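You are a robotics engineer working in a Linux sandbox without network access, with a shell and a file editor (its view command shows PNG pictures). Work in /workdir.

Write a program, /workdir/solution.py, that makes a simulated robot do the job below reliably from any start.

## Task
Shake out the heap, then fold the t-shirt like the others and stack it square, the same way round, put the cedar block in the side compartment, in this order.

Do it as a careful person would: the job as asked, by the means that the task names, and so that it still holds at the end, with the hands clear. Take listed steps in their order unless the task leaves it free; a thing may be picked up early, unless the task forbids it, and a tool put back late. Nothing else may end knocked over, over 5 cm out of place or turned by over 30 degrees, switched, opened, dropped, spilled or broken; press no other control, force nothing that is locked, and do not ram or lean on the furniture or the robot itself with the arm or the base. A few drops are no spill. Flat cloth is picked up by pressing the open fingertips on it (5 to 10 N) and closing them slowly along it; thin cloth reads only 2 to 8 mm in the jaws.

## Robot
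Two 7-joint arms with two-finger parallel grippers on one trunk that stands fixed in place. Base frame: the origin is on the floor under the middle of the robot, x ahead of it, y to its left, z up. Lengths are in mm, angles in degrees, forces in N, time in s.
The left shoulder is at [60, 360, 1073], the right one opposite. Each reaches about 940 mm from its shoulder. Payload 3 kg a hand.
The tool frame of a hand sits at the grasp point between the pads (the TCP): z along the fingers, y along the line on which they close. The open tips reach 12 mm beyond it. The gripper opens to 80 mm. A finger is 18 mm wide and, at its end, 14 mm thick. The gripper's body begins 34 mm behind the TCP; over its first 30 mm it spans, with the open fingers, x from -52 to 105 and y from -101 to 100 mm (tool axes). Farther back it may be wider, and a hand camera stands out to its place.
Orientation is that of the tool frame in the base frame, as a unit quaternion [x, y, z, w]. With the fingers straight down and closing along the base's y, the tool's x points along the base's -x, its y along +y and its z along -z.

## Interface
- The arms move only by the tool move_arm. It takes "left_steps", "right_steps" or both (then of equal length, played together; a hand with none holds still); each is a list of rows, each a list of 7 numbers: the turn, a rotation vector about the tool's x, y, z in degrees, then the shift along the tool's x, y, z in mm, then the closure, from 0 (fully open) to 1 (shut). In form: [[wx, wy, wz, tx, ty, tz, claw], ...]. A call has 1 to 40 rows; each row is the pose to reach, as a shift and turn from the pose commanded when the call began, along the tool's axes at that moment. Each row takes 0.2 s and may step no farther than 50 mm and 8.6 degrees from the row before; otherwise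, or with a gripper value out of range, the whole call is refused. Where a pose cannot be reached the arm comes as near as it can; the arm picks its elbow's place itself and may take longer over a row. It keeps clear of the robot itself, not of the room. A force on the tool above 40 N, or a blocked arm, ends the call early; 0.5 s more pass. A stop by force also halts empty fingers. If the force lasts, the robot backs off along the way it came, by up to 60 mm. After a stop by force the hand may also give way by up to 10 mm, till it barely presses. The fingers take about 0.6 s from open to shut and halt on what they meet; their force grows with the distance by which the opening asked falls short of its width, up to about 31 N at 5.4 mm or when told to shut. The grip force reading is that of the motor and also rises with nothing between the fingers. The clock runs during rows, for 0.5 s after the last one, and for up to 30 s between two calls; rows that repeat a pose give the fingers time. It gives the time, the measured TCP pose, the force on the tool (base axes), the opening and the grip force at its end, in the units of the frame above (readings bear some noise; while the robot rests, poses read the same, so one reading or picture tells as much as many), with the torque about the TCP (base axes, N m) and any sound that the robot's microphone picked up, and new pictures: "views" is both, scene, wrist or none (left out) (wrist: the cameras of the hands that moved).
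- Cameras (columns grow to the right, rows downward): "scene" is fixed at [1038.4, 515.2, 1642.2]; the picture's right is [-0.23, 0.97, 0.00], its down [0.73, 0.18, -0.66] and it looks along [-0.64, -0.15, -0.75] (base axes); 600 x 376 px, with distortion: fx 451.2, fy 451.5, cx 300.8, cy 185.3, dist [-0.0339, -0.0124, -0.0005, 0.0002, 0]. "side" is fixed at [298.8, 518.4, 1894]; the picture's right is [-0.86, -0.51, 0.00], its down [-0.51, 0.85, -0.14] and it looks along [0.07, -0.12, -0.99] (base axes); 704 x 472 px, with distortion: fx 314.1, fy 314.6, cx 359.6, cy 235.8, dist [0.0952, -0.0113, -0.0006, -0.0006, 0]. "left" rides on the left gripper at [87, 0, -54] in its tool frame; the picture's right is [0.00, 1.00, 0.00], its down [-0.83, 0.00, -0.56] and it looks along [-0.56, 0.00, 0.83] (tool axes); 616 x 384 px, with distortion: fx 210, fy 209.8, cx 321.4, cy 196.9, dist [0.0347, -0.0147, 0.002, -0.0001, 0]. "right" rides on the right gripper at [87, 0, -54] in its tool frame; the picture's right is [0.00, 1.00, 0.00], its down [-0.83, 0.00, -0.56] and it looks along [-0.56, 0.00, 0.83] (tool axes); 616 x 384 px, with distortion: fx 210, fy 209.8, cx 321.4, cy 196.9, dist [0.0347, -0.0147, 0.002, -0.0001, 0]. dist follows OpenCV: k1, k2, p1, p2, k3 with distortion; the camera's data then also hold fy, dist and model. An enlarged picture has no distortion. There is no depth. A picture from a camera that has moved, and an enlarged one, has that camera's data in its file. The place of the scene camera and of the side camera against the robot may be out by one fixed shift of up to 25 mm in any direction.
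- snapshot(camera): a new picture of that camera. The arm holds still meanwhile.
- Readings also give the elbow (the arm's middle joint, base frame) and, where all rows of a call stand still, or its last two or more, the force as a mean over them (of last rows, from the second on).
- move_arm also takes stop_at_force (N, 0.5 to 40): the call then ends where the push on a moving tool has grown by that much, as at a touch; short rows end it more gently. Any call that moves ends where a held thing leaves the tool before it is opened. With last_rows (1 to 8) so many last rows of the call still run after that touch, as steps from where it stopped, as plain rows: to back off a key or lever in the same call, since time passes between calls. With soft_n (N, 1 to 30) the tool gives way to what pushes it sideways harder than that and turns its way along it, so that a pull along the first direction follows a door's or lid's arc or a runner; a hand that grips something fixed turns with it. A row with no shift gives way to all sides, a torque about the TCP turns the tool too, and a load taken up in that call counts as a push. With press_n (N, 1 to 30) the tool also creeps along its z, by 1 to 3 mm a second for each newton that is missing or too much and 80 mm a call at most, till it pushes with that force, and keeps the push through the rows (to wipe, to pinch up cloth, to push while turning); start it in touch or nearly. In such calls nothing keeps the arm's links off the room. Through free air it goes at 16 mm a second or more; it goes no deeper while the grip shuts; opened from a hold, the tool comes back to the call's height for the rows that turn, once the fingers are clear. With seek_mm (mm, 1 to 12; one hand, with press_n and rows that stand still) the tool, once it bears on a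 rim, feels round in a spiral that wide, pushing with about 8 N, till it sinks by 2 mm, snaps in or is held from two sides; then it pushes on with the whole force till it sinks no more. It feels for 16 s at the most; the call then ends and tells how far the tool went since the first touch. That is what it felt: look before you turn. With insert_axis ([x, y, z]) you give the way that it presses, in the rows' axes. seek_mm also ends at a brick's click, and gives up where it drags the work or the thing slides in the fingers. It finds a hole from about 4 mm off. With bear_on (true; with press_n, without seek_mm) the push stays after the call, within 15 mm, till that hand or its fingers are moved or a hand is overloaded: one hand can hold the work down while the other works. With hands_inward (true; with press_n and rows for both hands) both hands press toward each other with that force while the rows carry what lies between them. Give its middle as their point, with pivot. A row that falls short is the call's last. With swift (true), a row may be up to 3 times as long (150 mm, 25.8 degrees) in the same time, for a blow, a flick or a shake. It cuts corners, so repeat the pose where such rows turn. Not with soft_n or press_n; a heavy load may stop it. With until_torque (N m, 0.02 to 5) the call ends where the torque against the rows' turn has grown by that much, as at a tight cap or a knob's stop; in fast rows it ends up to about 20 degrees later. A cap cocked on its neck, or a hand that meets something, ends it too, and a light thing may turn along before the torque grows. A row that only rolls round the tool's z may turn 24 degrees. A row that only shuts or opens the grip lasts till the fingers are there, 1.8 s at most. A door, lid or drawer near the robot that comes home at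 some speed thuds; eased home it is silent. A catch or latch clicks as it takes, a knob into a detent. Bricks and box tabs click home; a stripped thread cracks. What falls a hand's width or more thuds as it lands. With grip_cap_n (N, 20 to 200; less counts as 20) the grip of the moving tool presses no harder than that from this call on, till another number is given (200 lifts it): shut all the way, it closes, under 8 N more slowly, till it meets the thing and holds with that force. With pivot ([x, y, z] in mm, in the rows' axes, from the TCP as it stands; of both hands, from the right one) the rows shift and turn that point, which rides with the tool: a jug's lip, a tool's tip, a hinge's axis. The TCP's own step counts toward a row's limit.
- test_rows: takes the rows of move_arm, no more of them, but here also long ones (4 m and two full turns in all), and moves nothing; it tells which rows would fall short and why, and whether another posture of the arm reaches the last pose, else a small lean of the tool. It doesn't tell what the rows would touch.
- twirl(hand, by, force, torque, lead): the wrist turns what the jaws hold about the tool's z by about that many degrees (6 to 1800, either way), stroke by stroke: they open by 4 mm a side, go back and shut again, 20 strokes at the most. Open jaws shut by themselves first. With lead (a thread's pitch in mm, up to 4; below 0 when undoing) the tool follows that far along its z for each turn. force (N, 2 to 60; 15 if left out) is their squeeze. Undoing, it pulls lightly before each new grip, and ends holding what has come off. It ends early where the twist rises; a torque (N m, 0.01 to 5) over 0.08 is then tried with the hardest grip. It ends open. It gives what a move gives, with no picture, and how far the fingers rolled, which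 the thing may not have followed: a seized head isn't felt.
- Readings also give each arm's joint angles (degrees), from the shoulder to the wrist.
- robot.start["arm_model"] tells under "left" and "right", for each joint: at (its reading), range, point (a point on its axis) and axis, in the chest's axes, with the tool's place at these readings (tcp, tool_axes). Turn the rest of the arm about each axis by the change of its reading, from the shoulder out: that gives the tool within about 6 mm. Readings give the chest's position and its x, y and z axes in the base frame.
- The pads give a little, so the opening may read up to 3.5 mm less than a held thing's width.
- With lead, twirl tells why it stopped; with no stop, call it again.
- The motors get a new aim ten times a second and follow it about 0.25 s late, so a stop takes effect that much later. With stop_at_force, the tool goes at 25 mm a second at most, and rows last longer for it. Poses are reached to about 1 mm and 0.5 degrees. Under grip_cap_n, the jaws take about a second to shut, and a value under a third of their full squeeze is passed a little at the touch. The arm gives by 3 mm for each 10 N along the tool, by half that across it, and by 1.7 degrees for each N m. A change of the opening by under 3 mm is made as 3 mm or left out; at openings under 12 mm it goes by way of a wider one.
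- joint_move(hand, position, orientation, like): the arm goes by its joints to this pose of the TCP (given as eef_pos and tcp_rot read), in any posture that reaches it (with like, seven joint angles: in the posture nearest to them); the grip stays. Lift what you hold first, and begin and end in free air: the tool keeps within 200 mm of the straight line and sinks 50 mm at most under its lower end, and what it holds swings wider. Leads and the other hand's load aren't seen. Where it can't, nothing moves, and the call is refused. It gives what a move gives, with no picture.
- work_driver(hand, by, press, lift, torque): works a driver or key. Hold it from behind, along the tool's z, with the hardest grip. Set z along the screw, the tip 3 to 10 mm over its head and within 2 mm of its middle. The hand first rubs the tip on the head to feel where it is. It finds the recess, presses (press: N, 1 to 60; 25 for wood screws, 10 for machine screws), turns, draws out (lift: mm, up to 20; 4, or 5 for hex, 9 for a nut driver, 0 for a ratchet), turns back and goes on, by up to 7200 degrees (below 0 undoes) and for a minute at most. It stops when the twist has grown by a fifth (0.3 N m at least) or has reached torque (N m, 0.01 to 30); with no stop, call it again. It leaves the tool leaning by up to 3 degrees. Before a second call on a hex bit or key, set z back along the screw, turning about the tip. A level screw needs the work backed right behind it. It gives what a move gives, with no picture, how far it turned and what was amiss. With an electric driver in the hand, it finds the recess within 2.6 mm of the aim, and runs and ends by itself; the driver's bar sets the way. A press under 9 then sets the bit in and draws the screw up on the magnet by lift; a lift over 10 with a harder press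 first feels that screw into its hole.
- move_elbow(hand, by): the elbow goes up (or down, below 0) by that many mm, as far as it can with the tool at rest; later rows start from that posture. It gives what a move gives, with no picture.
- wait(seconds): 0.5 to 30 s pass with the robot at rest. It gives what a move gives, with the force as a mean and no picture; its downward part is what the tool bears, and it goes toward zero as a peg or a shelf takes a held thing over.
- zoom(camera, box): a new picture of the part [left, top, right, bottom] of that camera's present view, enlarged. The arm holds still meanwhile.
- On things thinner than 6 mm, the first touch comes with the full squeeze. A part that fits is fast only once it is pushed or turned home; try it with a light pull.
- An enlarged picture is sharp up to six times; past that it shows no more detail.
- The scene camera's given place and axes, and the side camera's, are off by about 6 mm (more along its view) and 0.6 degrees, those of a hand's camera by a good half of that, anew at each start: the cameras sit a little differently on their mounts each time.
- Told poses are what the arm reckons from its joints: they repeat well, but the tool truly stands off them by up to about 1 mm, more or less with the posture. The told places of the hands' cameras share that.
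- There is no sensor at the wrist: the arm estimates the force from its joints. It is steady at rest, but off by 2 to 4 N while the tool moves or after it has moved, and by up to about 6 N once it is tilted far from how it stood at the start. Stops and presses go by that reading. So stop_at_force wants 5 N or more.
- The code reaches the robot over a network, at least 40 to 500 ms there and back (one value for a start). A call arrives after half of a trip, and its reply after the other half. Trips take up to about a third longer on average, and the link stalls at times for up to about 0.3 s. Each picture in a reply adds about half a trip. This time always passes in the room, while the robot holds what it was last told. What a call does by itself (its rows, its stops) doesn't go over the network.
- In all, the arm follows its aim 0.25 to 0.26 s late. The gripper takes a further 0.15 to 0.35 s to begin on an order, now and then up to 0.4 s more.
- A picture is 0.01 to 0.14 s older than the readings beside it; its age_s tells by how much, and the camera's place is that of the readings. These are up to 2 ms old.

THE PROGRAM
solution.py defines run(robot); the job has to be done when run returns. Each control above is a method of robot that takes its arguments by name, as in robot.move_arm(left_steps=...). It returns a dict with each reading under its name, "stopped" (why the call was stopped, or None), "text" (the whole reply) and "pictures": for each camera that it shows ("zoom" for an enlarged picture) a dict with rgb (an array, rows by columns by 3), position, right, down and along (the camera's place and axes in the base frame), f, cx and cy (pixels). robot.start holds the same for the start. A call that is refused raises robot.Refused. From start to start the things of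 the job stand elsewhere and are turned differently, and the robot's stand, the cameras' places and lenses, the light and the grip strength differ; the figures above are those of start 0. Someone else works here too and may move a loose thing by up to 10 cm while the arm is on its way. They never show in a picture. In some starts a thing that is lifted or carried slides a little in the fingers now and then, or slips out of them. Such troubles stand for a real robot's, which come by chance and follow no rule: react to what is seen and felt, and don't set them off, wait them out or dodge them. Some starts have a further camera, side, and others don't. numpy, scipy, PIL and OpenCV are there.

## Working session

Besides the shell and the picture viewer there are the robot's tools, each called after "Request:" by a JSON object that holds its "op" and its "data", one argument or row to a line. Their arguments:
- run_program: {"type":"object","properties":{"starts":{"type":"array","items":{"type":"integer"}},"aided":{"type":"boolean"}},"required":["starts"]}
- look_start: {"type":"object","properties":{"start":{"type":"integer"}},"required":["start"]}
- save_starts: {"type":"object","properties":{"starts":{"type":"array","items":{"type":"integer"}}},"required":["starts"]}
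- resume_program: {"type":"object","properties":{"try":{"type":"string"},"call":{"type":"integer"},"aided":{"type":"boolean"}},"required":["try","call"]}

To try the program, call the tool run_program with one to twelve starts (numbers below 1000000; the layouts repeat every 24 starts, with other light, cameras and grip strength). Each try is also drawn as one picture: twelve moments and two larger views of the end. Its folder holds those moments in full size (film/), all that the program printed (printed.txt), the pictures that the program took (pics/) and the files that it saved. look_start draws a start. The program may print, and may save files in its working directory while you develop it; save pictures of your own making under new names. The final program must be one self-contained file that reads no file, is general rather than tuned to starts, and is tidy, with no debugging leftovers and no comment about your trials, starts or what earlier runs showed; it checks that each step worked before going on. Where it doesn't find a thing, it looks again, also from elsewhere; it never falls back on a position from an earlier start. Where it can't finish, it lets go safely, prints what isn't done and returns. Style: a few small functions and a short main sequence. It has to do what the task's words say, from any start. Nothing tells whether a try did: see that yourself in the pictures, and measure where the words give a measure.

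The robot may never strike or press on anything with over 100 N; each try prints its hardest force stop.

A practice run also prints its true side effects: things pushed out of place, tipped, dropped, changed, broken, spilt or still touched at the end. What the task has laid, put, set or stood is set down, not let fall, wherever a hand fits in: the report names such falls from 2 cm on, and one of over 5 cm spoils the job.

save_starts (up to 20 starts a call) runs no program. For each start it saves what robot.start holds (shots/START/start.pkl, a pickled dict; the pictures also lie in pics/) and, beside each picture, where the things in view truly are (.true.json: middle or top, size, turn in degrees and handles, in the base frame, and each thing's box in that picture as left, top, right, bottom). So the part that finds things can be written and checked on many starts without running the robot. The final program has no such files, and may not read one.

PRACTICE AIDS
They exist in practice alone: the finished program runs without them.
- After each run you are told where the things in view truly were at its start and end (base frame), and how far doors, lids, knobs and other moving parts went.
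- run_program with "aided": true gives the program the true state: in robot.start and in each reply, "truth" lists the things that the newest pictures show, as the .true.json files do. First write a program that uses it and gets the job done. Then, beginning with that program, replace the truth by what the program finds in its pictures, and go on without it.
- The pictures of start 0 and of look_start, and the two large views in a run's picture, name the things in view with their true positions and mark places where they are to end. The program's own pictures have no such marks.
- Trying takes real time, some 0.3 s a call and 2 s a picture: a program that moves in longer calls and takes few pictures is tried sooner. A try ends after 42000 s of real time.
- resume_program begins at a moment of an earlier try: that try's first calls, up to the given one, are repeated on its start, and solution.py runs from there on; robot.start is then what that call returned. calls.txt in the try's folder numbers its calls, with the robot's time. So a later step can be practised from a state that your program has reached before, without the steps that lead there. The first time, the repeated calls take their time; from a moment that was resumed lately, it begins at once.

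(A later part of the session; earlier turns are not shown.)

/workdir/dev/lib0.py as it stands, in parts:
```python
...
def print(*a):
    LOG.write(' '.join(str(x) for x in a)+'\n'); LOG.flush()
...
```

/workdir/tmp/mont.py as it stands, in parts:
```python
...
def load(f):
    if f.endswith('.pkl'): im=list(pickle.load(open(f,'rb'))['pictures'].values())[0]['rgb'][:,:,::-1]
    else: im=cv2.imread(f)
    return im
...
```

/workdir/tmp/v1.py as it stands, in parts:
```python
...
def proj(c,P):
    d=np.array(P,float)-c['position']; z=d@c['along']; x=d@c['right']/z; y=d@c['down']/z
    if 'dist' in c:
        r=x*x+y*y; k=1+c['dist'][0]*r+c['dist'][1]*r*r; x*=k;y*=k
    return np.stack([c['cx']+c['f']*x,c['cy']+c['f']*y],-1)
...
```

View /workdir/start0/pics/000_scene.png

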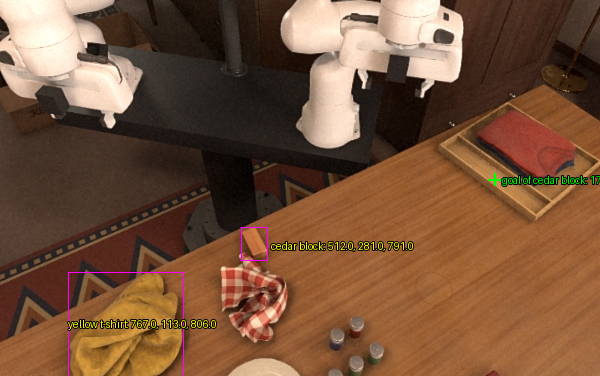

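```bash
cd /workdir; cat tmp/mont.py; ls runs/007_start49 runs/007_start49/pics | head -80; cat runs/007_start49/log.txt; cat runs/007_start49/calls.txt
```

```text
import sys,cv2,numpy as np,pickle,glob
def load(f):
    if f.endswith('.pkl'): im=list(pickle.load(open(f,'rb'))['pictures'].values())[0]['rgb'][:,:,::-1]
    else: im=cv2.imread(f)
    return im
def mont(fs,cols,w=616,h=384,out='tmp/a.png'):
    ims=[]
    for f in fs:
        im=cv2.resize(load(f) if isinstance(f,str) else f,(w,h),interpolation=cv2.INTER_AREA).copy()
        if isinstance(f,str): cv2.putText(im,f.split('start')[-1][:28],(3,14),0,.45,(0,255,0),1)
        ims.append(im)
    while len(ims)%cols: ims.append(np.zeros_like(ims[0]))
    cv2.imwrite(out,np.vstack([np.hstack(ims[i:i+cols]) for i in range(0,len(ims),cols)]))
if __name__=='__main__':
    mont(sys.argv[3:],int(sys.argv[1]),int(sys.argv[2]),int(int(sys.argv[2])*384/616))
runs/007_start49:
000_left.pkl
001_left.pkl
002_right.pkl
003_right.pkl
004_scene.pkl
005_righttable.pkl
006_side.pkl
007_side.pkl
008_side.pkl
009_scene.pkl
010_leftflat.pkl
011_flatz.pkl
012_side.pkl
calls.txt
film
film.png
log.txt
pics
printed.txt
solution.py

runs/007_start49/pics:
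000_left.json
000_left.png
000_right.json
000_right.png
000_scene.json
000_scene.png
000_side.json
000_side.png
006_left.json
006_left.png
008_left.json
008_left.png
014_right.json
014_right.png
016_right.json
016_right.png
020_scene.json
020_scene.png
024_right.json
024_right.png
025_side.json
025_side.png
032_side.json
032_side.png
036_side.json
036_side.png
037_scene.json
037_scene.png
043_left.json
043_left.png
044_zoom.json
044_zoom.png
045_side.json
045_side.png
C
 t 13.0 left: [370.5, 419.8, 1049.8] F[3.5, 2.9, 1.4] o80.1 g0.0 right: [520.3, 120.3, 1299.4] F[0.4, -0.6, -1.1] o9.8 g33.5
left  [[508.0, 153.0, 1058.0], [547.0, 112.0, 1158.0], [570.0, 138.0, 1205.0], [463.0, 105.0, 1174.0]] [571.0, 81.0, 1186.0] 0.14
left  [[504.0, 157.0, 1058.0], [543.0, 114.0, 1157.0], [570.0, 138.0, 1205.0], [463.0, 103.0, 1175.0]] [573.0, 80.0, 1186.0] 0.14
grasp t 18.7 left: [504.7, 157.6, 1070.3] F[3.0, 2.9, -0.1] o2.8 g36.0 right: [520.6, 119.8, 1299.9] F[0.6, -1.2, -0.8] o9.8 g33.8
swapped t 24.4 left: [518.9, 118.7, 1400.3] F[0.8, 0.8, 0.0] o2.8 g36.1 right: [370.7, -210.3, 1099.7] F[1.0, -1.5, -1.7] o80.1 g0.0
right  [[512.0, 128.0, 1389.0], [504.0, 144.0, 1123.0], [568.0, 134.0, 912.0], [505.0, 129.0, 1085.0]] [485.0, 68.0, 993.0] 0.11
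right  [[512.0, 129.0, 1389.0], [512.0, 151.0, 1122.0], [585.0, 127.0, 912.0], [516.0, 134.0, 1085.0]] [486.0, 80.0, 992.0] 0.11
grasp t 30.3 left: [519.2, 119.4, 1399.7] F[1.5, 0.8, -0.8] o2.8 g35.9 right: [585.0, 127.2, 924.6] F[0.6, 0.1, -3.9] o2.2 g36.3
diag t 33.5 left: [699.4, 384.3, 1099.2] F[0.4, 1.7, -0.7] o2.8 g35.6 right: [699.1, -25.1, 1100.0] F[0.2, 0.6, -0.7] o2.2 g36.1
scene  [[699.0, 400.0, 1094.0], [705.0, 229.0, 845.0], [695.0, -25.0, 1053.0], [679.0, 243.0, 804.0]] [668.0, 29.0, 943.0] 0.24
laid t 36.5 left: [460.4, 386.1, 810.6] F[0.6, 2.9, 0.6] o2.8 g35.6 right: [459.7, -25.1, 810.5] F[1.4, 0.4, -0.2] o2.2 g36.2
short right 14.8 [ 554.5  111.1 1069.6] [ 560.  120. 1080.]
right table [[460.0, 402.0, 805.0], [695.0, 230.0, 791.0], [500.0, -30.0, 781.0], [682.0, 249.0, 781.0]] [592.0, 21.0, 782.0] 0.42
side  [[460.0, 402.0, 805.0], [695.0, 230.0, 791.0], [500.0, -30.0, 781.0], [682.0, 249.0, 781.0]] [592.0, 21.0, 782.0] 0.42
pinch t 48.2 left: [460.5, 385.9, 811.0] F[1.2, 2.5, -0.7] o2.8 g36.3 right: [680.2, 230.0, 800.6] F[-0.9, -0.4, 5.4] o3.1 g22.7
up t 53.8 left: [599.1, 280.7, 1250.5] F[-0.7, 2.8, -0.6] o2.8 g36.2 right: [600.0, 80.3, 1251.0] F[1.0, 0.5, -0.6] o3.1 g22.8
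side  [[599.0, 297.0, 1244.0], [602.0, 83.0, 1237.0], [618.0, 20.0, 911.0], [640.0, 258.0, 936.0]] [604.0, 166.0, 845.0] 0.14
stretch t 56.3 left: [600.2, 314.7, 1249.8] F[-0.7, -0.2, -0.3] o2.8 g35.7 right: [600.1, 45.6, 1248.7] F[1.5, 1.3, -0.2] o3.1 g22.1
w 131.55113340288145
shaken t 59.1 left: [599.4, 312.3, 1250.5] F[-0.4, 0.5, -0.2] o2.8 g35.9 right: [599.7, 48.3, 1251.1] F[0.7, 0.4, -1.3] o3.1 g22.2
side  [[599.0, 328.0, 1244.0], [601.0, 51.0, 1237.0], [625.0, 12.0, 907.0], [642.0, 289.0, 933.0]] [599.0, 176.0, 851.0] 0.13
scene  [[599.0, 328.0, 1244.0], [601.0, 51.0, 1237.0], [623.0, 12.0, 907.0], [642.0, 288.0, 933.0]] [599.0, 175.0, 850.0] 0.13
laid t 64.9 left: [439.5, 312.8, 804.7] F[1.1, -1.1, 0.7] o2.8 g36.4 right: [440.4, 47.2, 804.5] F[1.4, 1.8, 0.9] o3.1 g22.4
left flat [[446.0, 318.0, 782.0], [422.0, 42.0, 794.0], [752.0, -1.0, 791.0], [725.0, 281.0, 804.0]] [738.0, 171.0, 787.0] 0.72
side  [[446.0, 318.0, 782.0], [422.0, 42.0, 794.0], [752.0, -1.0, 791.0], [725.0, 281.0, 804.0]] [738.0, 171.0, 787.0] 0.72
 t 70.3 left: [568.8, 178.7, 1050.4] F[-0.4, 4.1, 0.5] o80.1 g0.0 right: [449.9, -250.3, 1050.4] F[0.8, -0.4, 0.9] o80.1 g0.1
2337.878801345825
1 4.3 s move_arm
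2 7.7 s move_arm
3 13.0 s move_arm
4 13.2 s snapshot
5 15.0 s move_arm
6 15.2 s snapshot
7 18.7 s move_arm
8 20.4 s move_arm
9 24.4 s move_arm
10 24.6 s snapshot
11 27.1 s move_arm
12 27.3 s snapshot
13 30.3 s move_arm
14 33.5 s move_arm
15 33.7 s snapshot
16 36.5 s move_arm
17 40.7 s move_arm
18 40.9 s snapshot
19 41.3 s snapshot
20 44.1 s move_arm
21 48.2 s move_arm
22 50.3 s move_arm
23 53.8 s move_arm
24 54.0 s snapshot
25 56.3 s move_arm
26 59.1 s move_arm
27 59.3 s snapshot
28 59.7 s snapshot
29 64.9 s move_arm
30 67.2 s move_arm
31 70.3 s move_arm
32 70.6 s snapshot
33 70.9 s zoom
34 71.2 s snapshot
```

```bash
cd /workdir; python tmp/mont.py 3 600 $(ls runs/007_start*/*flat.pkl | head -12); ls runs/007_start*/*flat.pkl
```

```text
runs/007_start1/015_leftflat.pkl
runs/007_start19/015_leftflat.pkl
runs/007_start25/007_leftflat.pkl
runs/007_start30/007_leftflat.pkl
runs/007_start43/007_leftflat.pkl
runs/007_start49/010_leftflat.pkl
runs/007_start54/010_leftflat.pkl
runs/007_start6/015_leftflat.pkl
runs/007_start67/010_leftflat.pkl
runs/007_start73/017_leftflat.pkl
runs/007_start78/017_leftflat.pkl
runs/007_start91/017_leftflat.pkl
```

View /workdir/tmp/a.png

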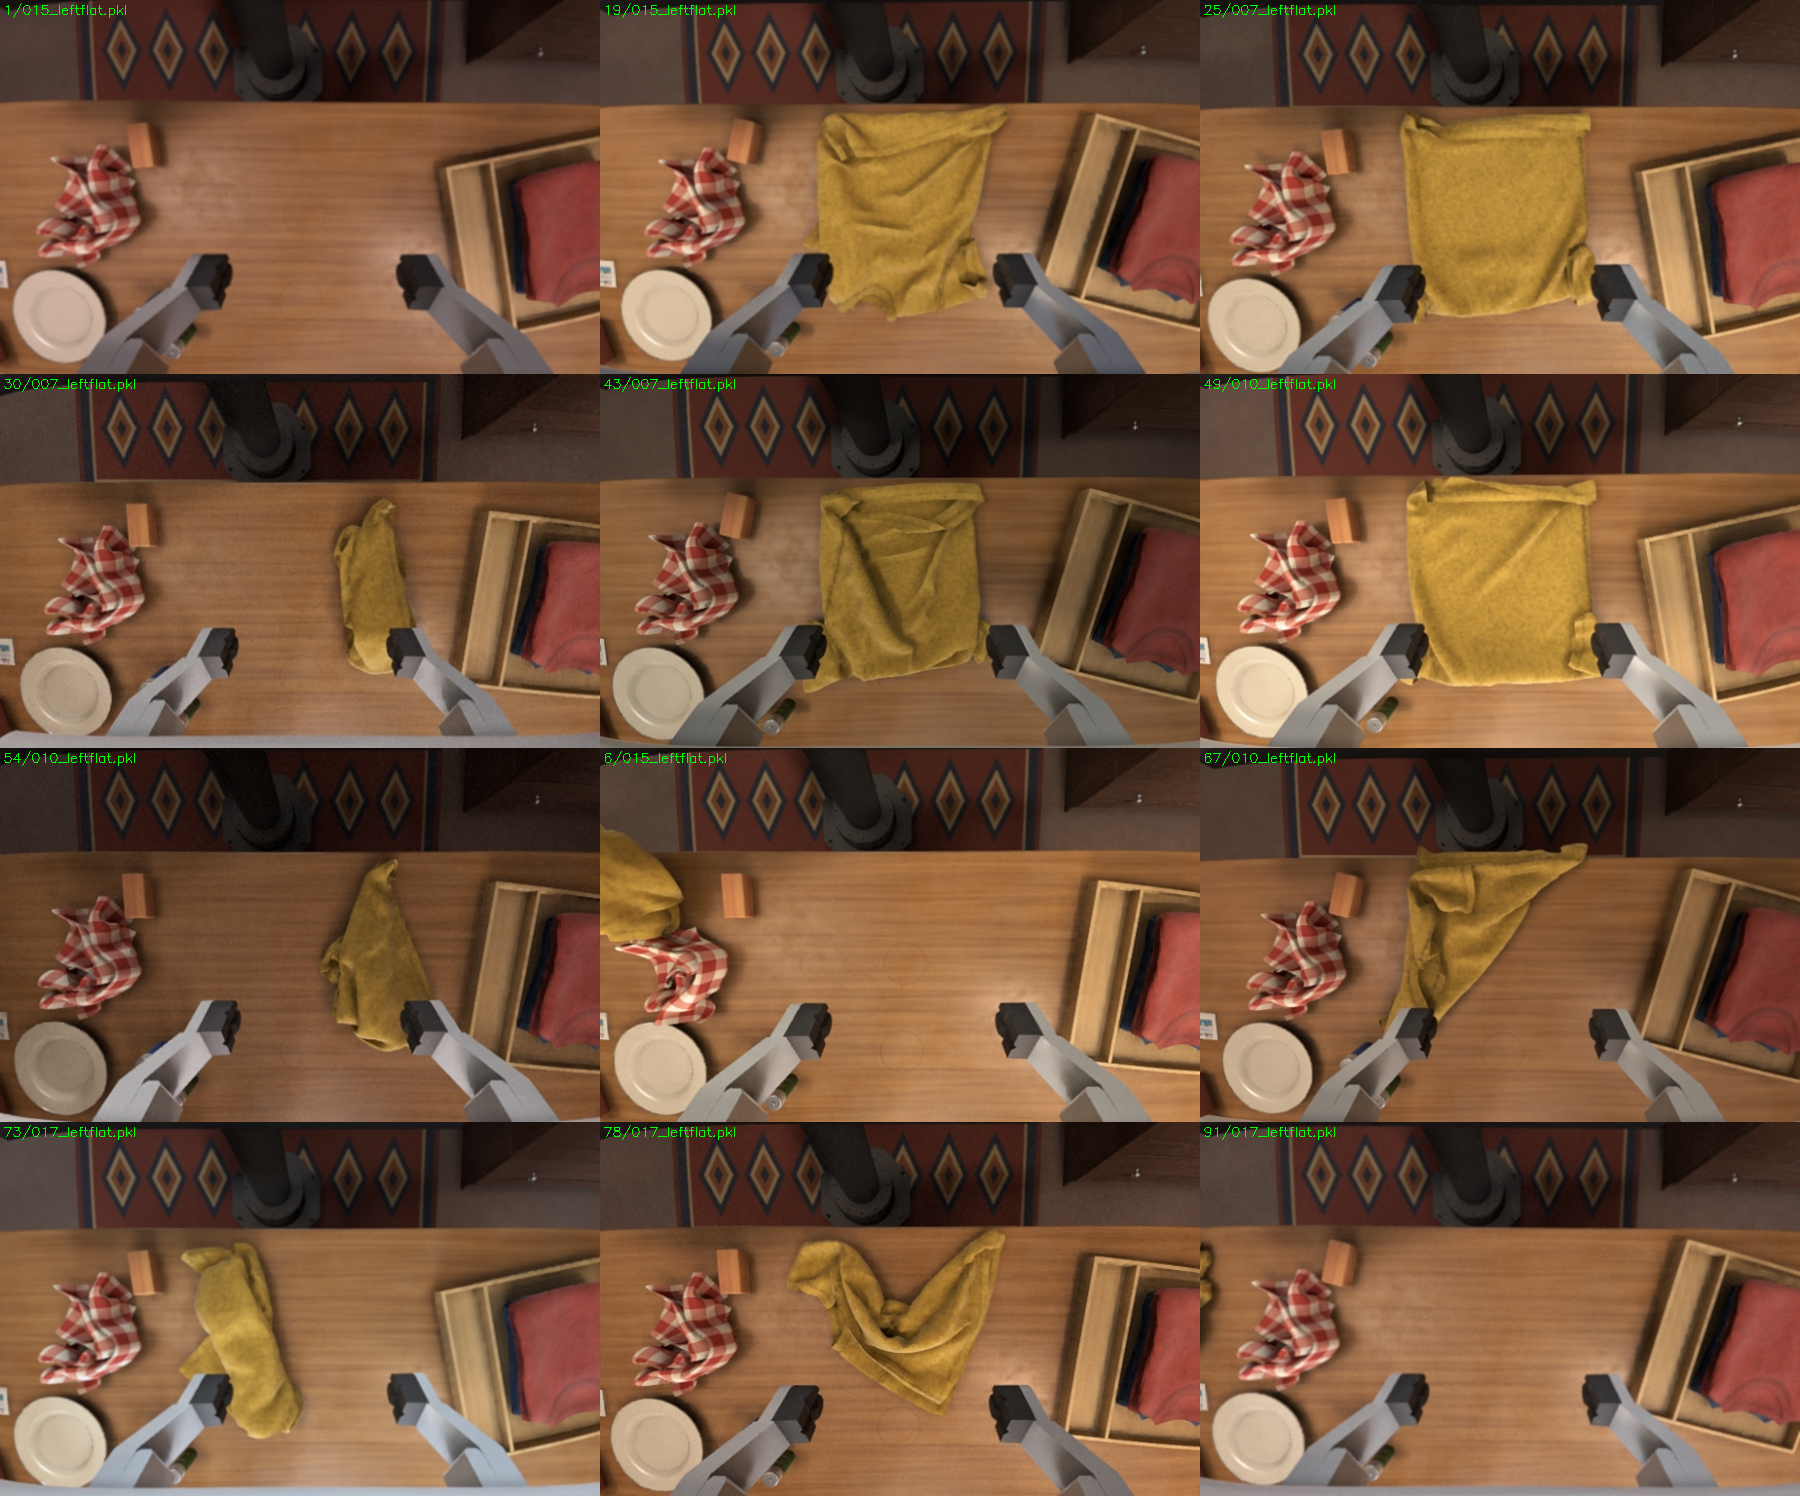

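```bash
cd /workdir; python - <<'E'
import pickle,json
r=pickle.load(open('runs/007_start49/012_side.pkl','rb'))
for t in r['truth']: print({k:v for k,v in t.items() if k!='box'})
s=pickle.load(open('shots/1/start.pkl','rb'))
print(s.keys()); print(s['arm_model']['left'])
E
python tmp/mont.py 3 616 runs/007_start49/004_scene.pkl runs/007_start49/005_righttable.pkl runs/007_start49/009_scene.pkl runs/007_start67/004_scene.pkl runs/007_start67/005_righttable.pkl runs/007_start54/005_righttable.pkl runs/007_start25/002*.pkl runs/007_start43/002*.pkl runs/007_start25/008_flatz.pkl
```

```text
{'name': 'yellow t-shirt', 'centre': [614.0, 163.0, 788.0], 'corners': [[415.0, 310.0, 796.0], [422.0, 22.0, 782.0], [745.0, -10.0, 788.0], [745.0, 343.0, 794.0]], 'top_z': 821.0, 'own_corners': [[446.0, 318.0, 782.0], [422.0, 42.0, 794.0], [752.0, -1.0, 791.0], [725.0, 281.0, 804.0]], 'lies_open': 0.72, 'neck': [738.0, 171.0, 787.0]}
{'name': 'cedar block', 'centre': [478.0, -95.0, 791.0], 'size': [34.0, 70.0, 22.0], 'yaw': -85.0, 'tilt': 0, 'foot_top_z': [780.0, 802.0]}
{'name': 'side compartment', 'top': [649.0, 459.0, 785.0], 'size': [60.0, 284.0], 'yaw': -78.0}
{'name': 'checked napkin', 'centre': [585.0, -167.0, 803.0], 'corners': [[478.0, -144.0, 803.0], [499.0, -206.0, 826.0], [675.0, -199.0, 807.0], [615.0, -121.0, 798.0]], 'top_z': 839.0, 'own_corners': [[675.0, -199.0, 807.0], [605.0, -238.0, 796.0], [573.0, -245.0, 794.0], [514.0, -127.0, 780.0]], 'lies_open': 0.25}
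{'name': 'battery', 'centre': [740.0, -40.0, 805.0], 'size': [26.0, 26.0, 50.0], 'yaw': -48.0, 'tilt': 0, 'foot_top_z': [780.0, 830.0]}
{'name': 'photo slide', 'centre': [700.0, -390.0, 781.0], 'size': [50.0, 50.0, 3.0], 'yaw': -91.0, 'tilt': 0, 'foot_top_z': [780.0, 783.0]}
{'name': 'battery', 'centre': [740.0, -85.0, 805.0], 'size': [26.0, 26.0, 50.0], 'yaw': 161.0, 'tilt': 0, 'foot_top_z': [780.0, 830.0]}
{'name': 'rechargeable battery', 'centre': [800.0, -40.0, 805.0], 'size': [26.0, 26.0, 50.0], 'yaw': -71.0, 'tilt': 0, 'foot_top_z': [780.0, 830.0]}
{'name': 'coin saucer', 'centre': [770.0, -260.0, 789.0], 'size': [170.0, 170.0, 18.0], 'yaw': 90.0, 'tilt': 0, 'foot_top_z': [780.0, 798.0]}
{'name': 'photo slide', 'centre': [700.0, -455.0, 781.0], 'size': [50.0, 50.0, 3.0], 'yaw': -84.0, 'tilt': 0, 'foot_top_z': [780.0, 783.0]}
{'name': 'rechargeable battery', 'centre': [800.0, -85.0, 805.0], 'size': [26.0, 26.0, 50.0], 'yaw': -180.0, 'tilt': 0, 'foot_top_z': [780.0, 830.0]}
{'name': 'battery', 'centre': [800.0, -130.0, 805.0], 'size': [26.0, 26.0, 50.0], 'yaw': -157.0, 'tilt': 0, 'foot_top_z': [780.0, 830.0]}
dict_keys(['stopped', 'text', 'time', 'left_eef_pos', 'left_tcp_rot', 'left_ft_force', 'left_moment', 'left_opening', 'left_grip_force', 'left_joint angles', 'left_elbow', 'right_eef_pos', 'right_tcp_rot', 'right_ft_force', 'right_moment', 'right_opening', 'right_grip_force', 'right_joint angles', 'right_elbow', 'chest position', 'chest axes', 'pictures', 'arm_model'])
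{'at': [30.6, -2.61, 5.34, 126.22, 0.29, 56.38, 35.73], 'range': [[-164.0, 164.0], [-99.0, 99.0], [-164.0, 164.0], [6.0, 174.0], [-164.0, 164.0], [-33.0, 179.0], [-209.0, 119.0]], 'point': [[60.0, 360.0, 0.0], [60.0, 360.0, 0.0], [47.6, 367.3, 315.7], [114.3, 319.0, 319.4], [410.6, 105.0, 175.5], [410.6, 105.0, 175.5], [482.0, 53.6, 68.5]], 'axis': [[0.0, 0.0, -1.0], [0.509, 0.8608, 0.0], [0.0392, -0.0232, -0.999], [0.5868, 0.8097, 0.0042], [-0.6757, 0.4868, 0.5536], [0.5845, 0.8114, 0.0], [0.0, 0.0001, 1.0]], 'slides': [False, False, False, False, False, False, False], 'tcp': [482.0, 53.5, -31.5], 'tool_axes': [[-1.0, 0.0007, 0.0], [0.0007, 1.0, -0.0001], [0.0, -0.0001, -1.0]]}
```

View /workdir/tmp/a.png

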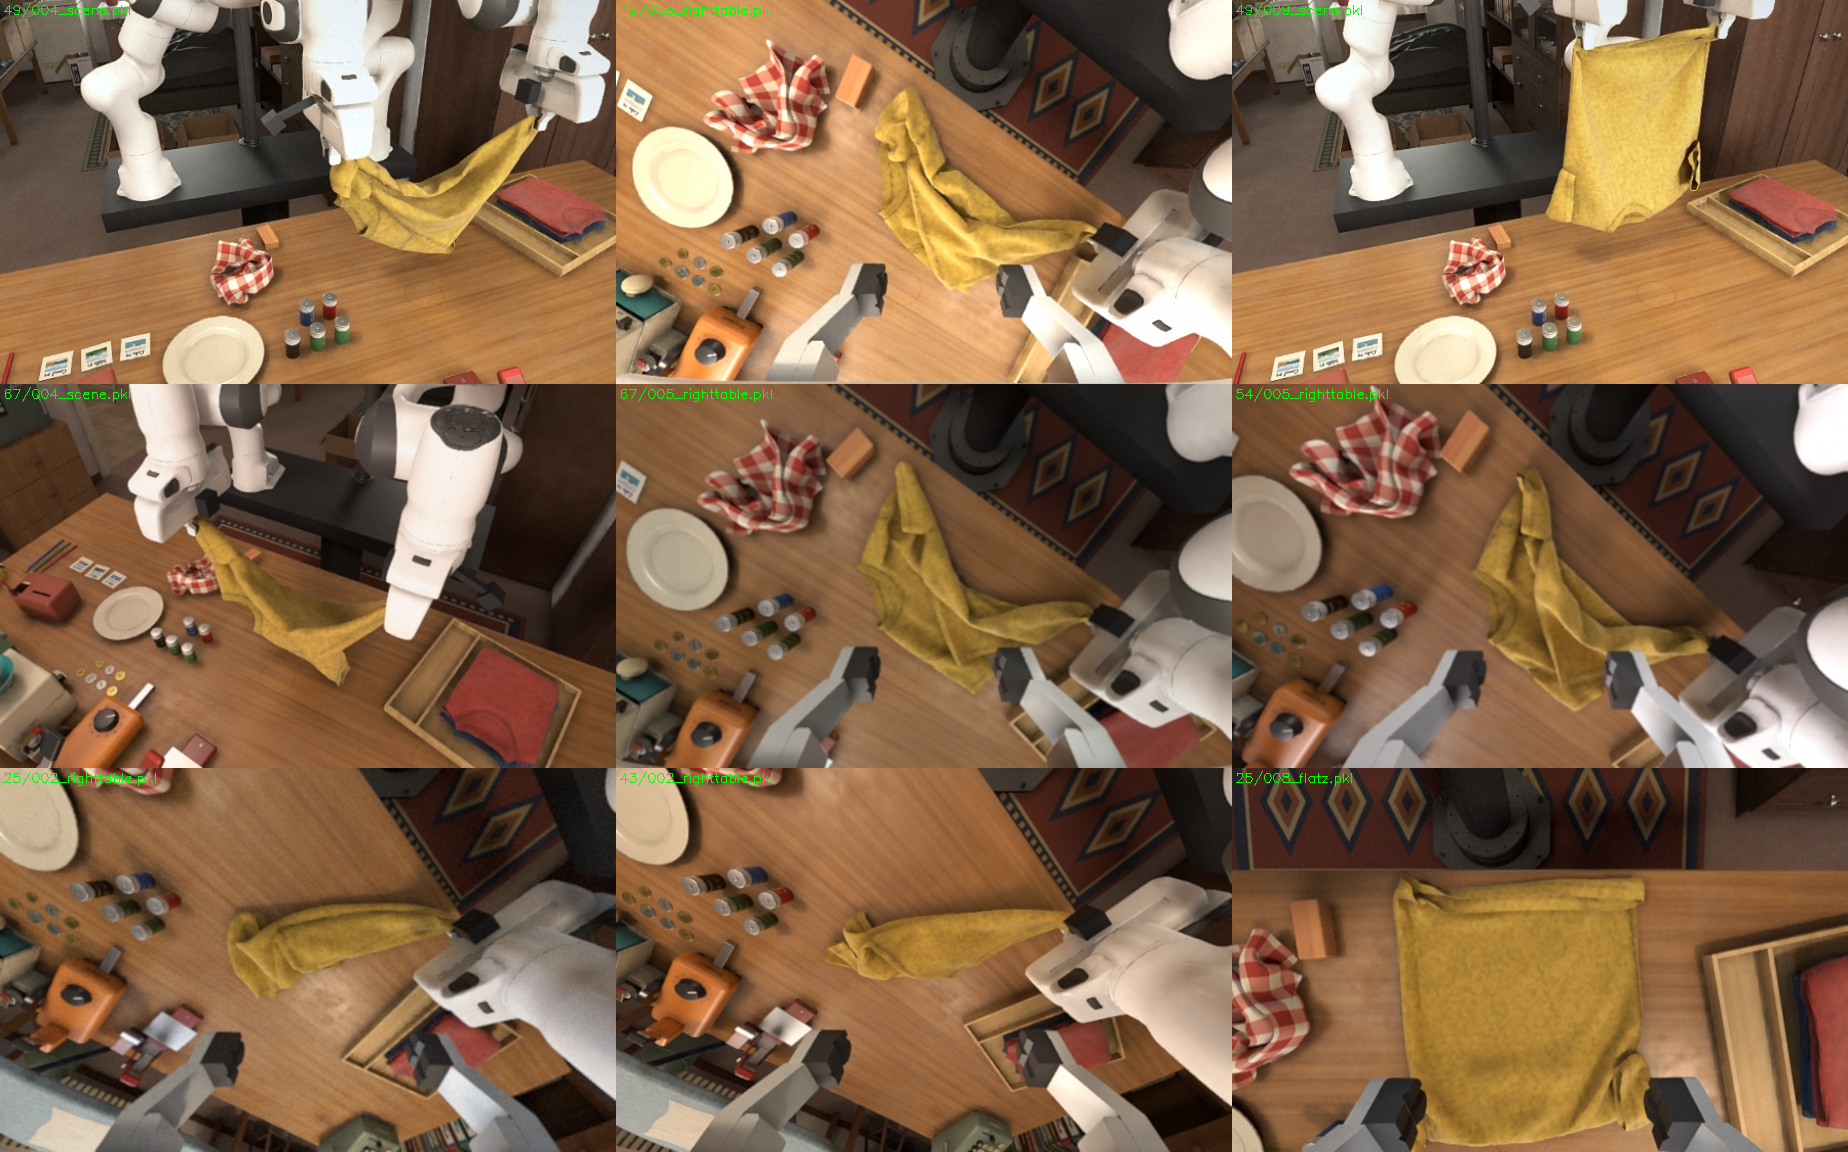

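```bash
cd /workdir; python - <<'E'
import json,glob
names={}
for f in glob.glob('shots/*/pics/*.true.json'):
    T=json.load(open(f)); T=T['things'] if isinstance(T,dict) else T
    for t in T: names.setdefault(t['name'],t)
for n,t in names.items(): print(n,{k:v for k,v in t.items() if k not in('box','name')})
E
cat runs/007_start49/printed.txt | head; ls shots/1 shots/1/pics; cat tmp/v2.py; cat tmp/v1.py
```

```text
yellow t-shirt {'centre': [762.0, 104.0, 806.0], 'corners': [[628.0, 103.0, 787.0], [812.0, 1.0, 788.0], [868.0, 154.0, 785.0], [754.0, 204.0, 811.0]], 'top_z': 853.0, 'own_corners': [[745.0, 96.0, 781.0], [809.0, 78.0, 781.0], [849.0, 66.0, 785.0], [664.0, 112.0, 781.0]], 'lies_open': 0.24, 'neck': [841.0, 20.0, 781.0]}
cedar block {'centre': [480.0, 340.0, 791.0], 'size': [34.0, 70.0, 22.0], 'yaw': -51.0, 'tilt': 0, 'foot_top_z': [780.0, 802.0]}
side compartment {'top': [187.0, 825.0, 785.0], 'size': [60.0, 284.0], 'yaw': -40.0}
checked napkin {'centre': [603.0, 366.0, 803.0], 'corners': [[511.0, 307.0, 803.0], [569.0, 278.0, 826.0], [689.0, 407.0, 807.0], [592.0, 420.0, 798.0]], 'top_z': 839.0, 'own_corners': [[689.0, 407.0, 807.0], [666.0, 330.0, 796.0], [649.0, 302.0, 794.0], [524.0, 344.0, 780.0]], 'lies_open': 0.25}
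battery {'centre': [622.0, 566.0, 805.0], 'size': [26.0, 26.0, 50.0], 'yaw': -3.0, 'tilt': 0, 'foot_top_z': [780.0, 830.0]}
rechargeable battery {'centre': [665.0, 608.0, 805.0], 'size': [26.0, 26.0, 50.0], 'yaw': -26.0, 'tilt': 0, 'foot_top_z': [780.0, 830.0]}
sorting table middle drawer {'centre': [432.0, 574.0, 683.0], 'handles': [[297.0, 438.0, 703.0]], 'moves': 'slides', 'axis': [-0.71, -0.71, 0.0], 'now': 0.0, 'shut_open': [0.0, 288.0]}
photo slide {'centre': [700.0, -90.0, 781.0], 'size': [50.0, 50.0, 3.0], 'yaw': -91.0, 'tilt': 0, 'foot_top_z': [780.0, 783.0]}
sorting table right drawer {'centre': [761.0, -357.0, 683.0], 'handles': [[570.0, -357.0, 703.0]], 'moves': 'slides', 'axis': [-1.0, 0.0, 0.0], 'now': 0.0, 'shut_open': [0.0, 288.0]}
coin saucer {'centre': [770.0, 40.0, 789.0], 'size': [170.0, 170.0, 18.0], 'yaw': 90.0, 'tilt': 0, 'foot_top_z': [780.0, 798.0]}
viewer switch {'centre': [800.0, -212.0, 816.0], 'handles': [[797.0, -212.0, 816.0]], 'moves': 'turns', 'axis': [0.98, 0.19, 0.0], 'pivot': [809.0, -210.0, 816.0], 'now': 0.0, 'shut_open': [0.0, 60.0]}
slide viewer {'centre': [843.0, -163.0, 827.0], 'size': [128.0, 85.0, 94.0], 'yaw': -79.0, 'tilt': 0, 'foot_top_z': [780.0, 873.0]}
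blunt pencil {'centre': [725.0, -550.0, 783.0], 'size': [8.0, 7.0, 150.0], 'yaw': -90.0, 'tilt': 90, 'foot_top_z': [780.0, 787.0]}
shots/1:
pics
start.pkl

shots/1/pics:
000_left.json
000_left.png
000_left.true.json
000_right.json
000_right.png
000_right.true.json
000_scene.json
000_scene.png
000_scene.true.json
000_side.json
000_side.png
000_side.true.json
import sys; sys.path.insert(0,'tmp')
from v1 import *
ims=[]
def crop(f,half):
    r=pickle.load(open(f,'rb')); c=list(r['pictures'].values())[0]; im=c['rgb'][:,:,::-1]
    t=[t for t in r['truth'] if t['name']=='yellow t-shirt'][0]
    x,y=proj(c,[t['neck']])[0]
    return cv2.getRectSubPix(np.ascontiguousarray(im),(half*2,half*2),(float(x),float(y)))
g=lambda s,p: sorted(glob.glob(f'runs/007_start{s}/{p}.pkl'))
ims=[crop(g(19,'*flatz')[0],80),crop(g(78,'*flatz')[0],80),crop(g(54,'*table')[0],50),crop(g(67,'*table')[0],50),crop(g(49,'*table')[0],50),crop(g(49,'*scene')[-1],50),crop(g(25,'*scene')[-1],50),crop(g(43,'*scene')[-1],50)]
ims=[cv2.resize(i,(400,400),interpolation=cv2.INTER_CUBIC) for i in ims]
mont(ims,4,400,400)
import sys; sys.path.insert(0,'tmp')
from mont import *
def proj(c,P):
    d=np.array(P,float)-c['position']; z=d@c['along']; x=d@c['right']/z; y=d@c['down']/z
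    if 'dist' in c:
        r=x*x+y*y; k=1+c['dist'][0]*r+c['dist'][1]*r*r; x*=k;y*=k
    return np.stack([c['cx']+c['f']*x,c['cy']+c['f']*y],-1)
def ann(f,flip=False,crop=None):
    r=pickle.load(open(f,'rb')); c=list(r['pictures'].values())[0]; im=c['rgb'][:,:,::-1].copy()
    t=[t for t in r.get('truth',[]) if t['name']=='yellow t-shirt']
    if t:
        for p,col in zip(proj(c,t[0]['own_corners']+[t[0]['neck']]),[(0,0,255),(0,0,255),(255,0,0),(255,0,0),(0,255,0)]):
            cv2.circle(im,tuple(int(v) for v in p),3,col,-1)
    if flip: im=im[::-1,::-1].copy()
    if crop: im=im[crop[1]:crop[3],crop[0]:crop[2]].copy()
    return im
if __name__=='__main__':
    fs=[ann(f,True,(170,0,450,384)) for s in (1,6,19) for f in sorted(glob.glob(f'runs/007_start{s}/*hangz.pkl'))]
    mont(fs,6,280,384)
    fs=[ann(glob.glob(f'runs/007_start{s}/*table.pkl')[0]) for s in (25,30,43,49,54,67)]
    mont(fs,3,616,384,'tmp/b.png')
```

```bash
cd /workdir; cat > tmp/c1.py <<'E'
import sys; sys.path.insert(0,'tmp')
from v1 import *
import json,os
np.set_printoptions(precision=2,suppress=True,linewidth=200)
def truth(n):
    T={}
    for f in glob.glob(f'shots/{n}/pics/*.true.json'):
        t=json.load(open(f)); t=t['things'] if isinstance(t,dict) else t
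        for x in t: T.setdefault(x['name'],x)
    return T
if __name__=='__main__':
  for n in sorted(os.listdir('shots'),key=int):
    s=pickle.load(open(f'shots/{n}/start.pkl','rb')); T=truth(n)
    if not all(k in T for k in('side compartment','yellow t-shirt','cedar block')): print(n,'missing'); continue
    comp=np.array(T['side compartment']['top']); sh=np.array(T['yellow t-shirt']['centre']); bl=np.array(T['cedar block']['centre'])
    a=np.radians(T['side compartment']['yaw']); u=-np.array([np.cos(a),np.sin(a),0])
    if u@(comp-sh)<0:u=-u
    pts={'shirt':(sh+[0,0,30],40),'table':((comp*.7+sh*.3)*[1,1,0]+[0,0,780],40),'comp':(comp,12),'pile':(comp+u*140+[0,0,41],50),'block':(bl+[0,0,11],6)}
    for cam in('left','right'):
        c=s['pictures'][cam]; out={}
        for k,(p,r) in pts.items():
            P=p+np.random.uniform(-r,r,(200,3))*[1,1,0]
            if ((P-c['position'])@c['along']).min()<50: continue
            q=proj(c,P).round().astype(int)
            if (q<0).any() or q[:,0].max()>615 or q[:,1].max()>255: continue
            v=c['rgb'][q[:,1],q[:,0]].astype(float)+1; m=np.median(v,0)
            out[k]=np.array([np.log(m[0]/m[1]),np.log(m[2]/m[1]),m[1]/100])
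        print(n,cam,*[f'{k}{v}' for k,v in out.items()])
E
python tmp/c1.py
```

```text
0 left table[ 0.39 -0.45  0.8 ] block[ 0.47 -0.45  0.91]
0 right shirt[ 0.31 -0.83  1.35] block[ 0.48 -0.43  1.17]
1 left table[ 0.3  -0.26  1.49] comp[ 0.27 -0.32  1.77] block[ 0.48 -0.39  1.3 ]
1 right shirt[ 0.3  -0.86  1.21] block[ 0.49 -0.44  0.98]
2 left table[ 0.33 -0.32  1.31] comp[ 0.27 -0.43  1.5 ] block[ 0.47 -0.42  1.33]
2 right shirt[ 0.35 -0.81  1.03] table[ 0.39 -0.42  1.04] comp[ 0.3  -0.41  1.17] block[ 0.41 -0.38  1.3 ]
3 left table[ 0.35 -0.44  1.15] block[ 0.43 -0.44  1.31]
3 right block[ 0.43 -0.43  1.26]
4 left table[ 0.3  -0.39  1.42] comp[ 0.17 -0.3   1.99] pile[ 0.64 -0.14  1.04] block[ 0.4  -0.4   1.49]
4 right shirt[ 0.3  -0.79  1.63] table[ 0.33 -0.35  1.51] block[ 0.45 -0.41  1.52]
5 left table[ 0.34 -0.33  1.28] comp[ 0.26 -0.35  1.78] pile[ 0.76 -0.13  0.9 ] block[ 0.48 -0.41  1.19]
5 right shirt[ 0.28 -0.77  1.22] table[ 0.3  -0.33  1.43] block[ 0.44 -0.38  1.27]
6 left table[ 0.37 -0.46  1.01] comp[ 0.27 -0.48  1.33]
6 right shirt[ 0.27 -0.83  1.61] block[ 0.45 -0.48  1.36]
7 left table[ 0.3  -0.31  1.41] comp[ 0.27 -0.39  1.72] block[ 0.44 -0.43  1.37]
7 right shirt[ 0.26 -0.73  1.55] table[ 0.31 -0.36  1.37] block[ 0.38 -0.38  1.59]
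8 left shirt[ 0.25 -0.69  1.27] table[ 0.3  -0.35  1.38] comp[ 0.25 -0.39  1.72] pile[ 0.69 -0.14  0.93] block[ 0.4  -0.45  1.28]
8 right shirt[ 0.26 -0.79  1.25] block[ 0.45 -0.41  1.06]
9 left table[ 0.29 -0.41  1.49] comp[ 0.21 -0.38  2.02] pile[ 0.69 -0.18  1.02] block[ 0.41 -0.47  1.49]
9 right shirt[ 0.3  -0.87  1.73] block[ 0.43 -0.47  1.67]
10 left table[ 0.32 -0.32  1.3 ] comp[ 0.24 -0.31  1.67] block[ 0.39 -0.43  1.45]
10 right shirt[ 0.27 -0.74  1.57] table[ 0.28 -0.29  1.53] block[ 0.42 -0.41  1.53]
11 left table[ 0.22 -0.17  1.55] comp[ 0.24 -0.36  1.48] block[ 0.43 -0.39  1.3 ]
11 right table[ 0.31 -0.37  1.1 ] block[ 0.36 -0.29  1.32]
12 left table[ 0.29 -0.39  1.29] comp[ 0.18 -0.31  1.87] pile[ 0.69 -0.14  0.89] block[ 0.36 -0.44  1.53]
12 right shirt[ 0.25 -0.72  1.48] table[ 0.26 -0.29  1.45] comp[ 0.23 -0.37  1.66] block[ 0.4  -0.39  1.41]
13 left table[ 0.3  -0.34  1.34] comp[ 0.25 -0.42  1.5 ] block[ 0.5  -0.46  1.05]
13 right shirt[ 0.29 -0.86  1.42] block[ 0.47 -0.43  1.17]
14 left table[ 0.44 -0.5   1.33] comp[ 0.32 -0.46  1.85] block[ 0.54 -0.58  1.41]
14 right shirt[ 0.29 -0.92  1.67] block[ 0.43 -0.51  1.58]
15 left table[ 0.38 -0.49  1.01] comp[ 0.26 -0.41  1.54] block[ 0.48 -0.49  1.09]
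15 right shirt[ 0.29 -0.87  1.35] table[ 0.35 -0.43  1.28] block[ 0.45 -0.47  1.33]
16 left table[ 0.28 -0.36  1.43] comp[ 0.22 -0.35  1.77] pile[ 0.68 -0.14  0.9 ] block[ 0.38 -0.42  1.59]
16 right shirt[ 0.26 -0.75  1.66] table[ 0.32 -0.4   1.34] block[ 0.44 -0.44  1.43]
17 left table[ 0.35 -0.39  1.31] comp[ 0.26 -0.4   1.8 ] pile[ 0.75 -0.18  0.91] block[ 0.47 -0.45  1.27]
17 right shirt[ 0.27 -0.8   1.56] block[ 0.43 -0.41  1.45]
18 left table[ 0.36 -0.42  1.23] comp[ 0.27 -0.38  1.7 ] block[ 0.43 -0.48  1.42]
18 right shirt[ 0.28 -0.8   1.63] block[ 0.44 -0.44  1.5 ]
19 left table[ 0.38 -0.43  0.98] comp[ 0.26 -0.43  1.29] block[ 0.49 -0.45  0.91]
19 right shirt[ 0.23 -0.77  1.43] table[ 0.3  -0.41  1.18] block[ 0.42 -0.4   1.02]
20 left table[ 0.36 -0.37  1.28] comp[ 0.28 -0.42  1.69] block[ 0.49 -0.44  1.31]
20 right shirt[ 0.31 -0.76  1.22] table[ 0.37 -0.38  1.2 ] comp[ 0.28 -0.43  1.53] block[ 0.43 -0.41  1.31]
21 left shirt[ 0.21 -0.65  1.7 ] table[ 0.22 -0.26  1.56] comp[ 0.19 -0.32  1.74] block[ 0.38 -0.36  1.52]
21 right shirt[ 0.28 -0.78  1.72] block[ 0.42 -0.41  1.59]
22 left table[ 0.31 -0.36  1.2 ] comp[ 0.26 -0.41  1.55] pile[ 0.74 -0.17  0.78] block[ 0.46 -0.42  1.13]
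22 right block[ 0.41 -0.37  1.27]
23 left table[ 0.33 -0.29  1.18] comp[ 0.26 -0.35  1.46] block[ 0.42 -0.44  1.3 ]
23 right block[ 0.46 -0.35  1.28]
24 left table[ 0.31 -0.46  1.14] block[ 0.42 -0.47  1.18]
24 right shirt[ 0.27 -0.8   1.16] block[ 0.44 -0.43  1.17]
25 left table[ 0.36 -0.46  1.05] comp[ 0.27 -0.44  1.35]
25 right shirt[ 0.26 -0.86  1.3 ] table[ 0.3  -0.41  1.24] block[ 0.45 -0.45  1.05]
26 left table[ 0.33 -0.38  1.11] comp[ 0.23 -0.35  1.55] pile[ 0.68 -0.13  0.8 ] block[ 0.43 -0.43  1.23]
26 right block[ 0.42 -0.39  1.49]
27 left table[ 0.44 -0.56  1.16] block[ 0.51 -0.55  1.26]
27 right shirt[ 0.31 -0.89  1.26] block[ 0.42 -0.43  1.39]
1001 left table[ 0.28 -0.34  1.18] comp[ 0.22 -0.42  1.44] block[ 0.4  -0.43  1.29]
1001 right shirt[ 0.27 -0.84  1.29] table[ 0.33 -0.4   1.  ] block[ 0.39 -0.49  1.24]
1002 left table[ 0.35 -0.41  1.21] comp[ 0.24 -0.38  1.67] block[ 0.43 -0.45  1.43]
1002 right shirt[ 0.24 -0.79  1.41] table[ 0.3  -0.36  1.15] block[ 0.41 -0.44  1.24]
1003 left table[ 0.37 -0.42  1.17] comp[ 0.24 -0.42  1.55] block[ 0.46 -0.45  1.28]
1003 right shirt[ 0.26 -0.79  1.57] block[ 0.43 -0.45  1.41]
1004 left table[ 0.31 -0.39  1.41] comp[ 0.24 -0.39  1.82] block[ 0.45 -0.47  1.43]
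1004 right block[ 0.39 -0.46  1.7 ]
31415 left table[ 0.3  -0.39  1.54] comp[ 0.14 -0.31  2.23] pile[ 0.68 -0.18  1.13] block[ 0.39 -0.43  1.62]
31415 right table[ 0.24 -0.31  2.  ] block[ 0.32 -0.34  1.86]
50005 left table[ 0.3  -0.31  1.5 ] comp[ 0.26 -0.38  1.75] block[ 0.44 -0.42  1.47]
50005 right shirt[ 0.27 -0.78  1.49] block[ 0.4  -0.45  1.41]
50006 left table[ 0.35 -0.37  1.26] comp[ 0.26 -0.4   1.67] block[ 0.48 -0.41  1.18]
50006 right shirt[ 0.27 -0.82  1.25] block[ 0.44 -0.43  1.2 ]
50007 left shirt[ 0.25 -0.67  1.98] table[ 0.33 -0.34  1.74] comp[ 0.07 -0.28  2.38] block[ 0.31 -0.37  1.86]
50007 right shirt[ 0.26 -0.7   1.92] table[ 0.29 -0.29  1.7 ] block[ 0.37 -0.37  1.74]
50008 left table[ 0.34 -0.43  1.12] comp[ 0.24 -0.35  1.58] pile[ 0.76 -0.17  0.73] block[ 0.44 -0.45  1.25]
50008 right shirt[ 0.26 -0.77  1.36] table[ 0.29 -0.35  1.21] block[ 0.42 -0.41  1.25]
123456 left table[ 0.37 -0.42  1.1 ] block[ 0.46 -0.43  1.24]
123456 right block[ 0.46 -0.36  1.45]
777777 left table[ 0.32 -0.34  1.21] comp[ 0.25 -0.38  1.52] block[ 0.41 -0.47  1.35]
777777 right shirt[ 0.33 -0.86  1.24] block[ 0.48 -0.47  1.2 ]
999999 left table[ 0.38 -0.47  1.39] comp[ 0.27 -0.41  1.96] block[ 0.47 -0.47  1.51]
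999999 right shirt[ 0.28 -0.74  1.81] table[ 0.32 -0.33  1.69] block[ 0.39 -0.42  1.73]
```

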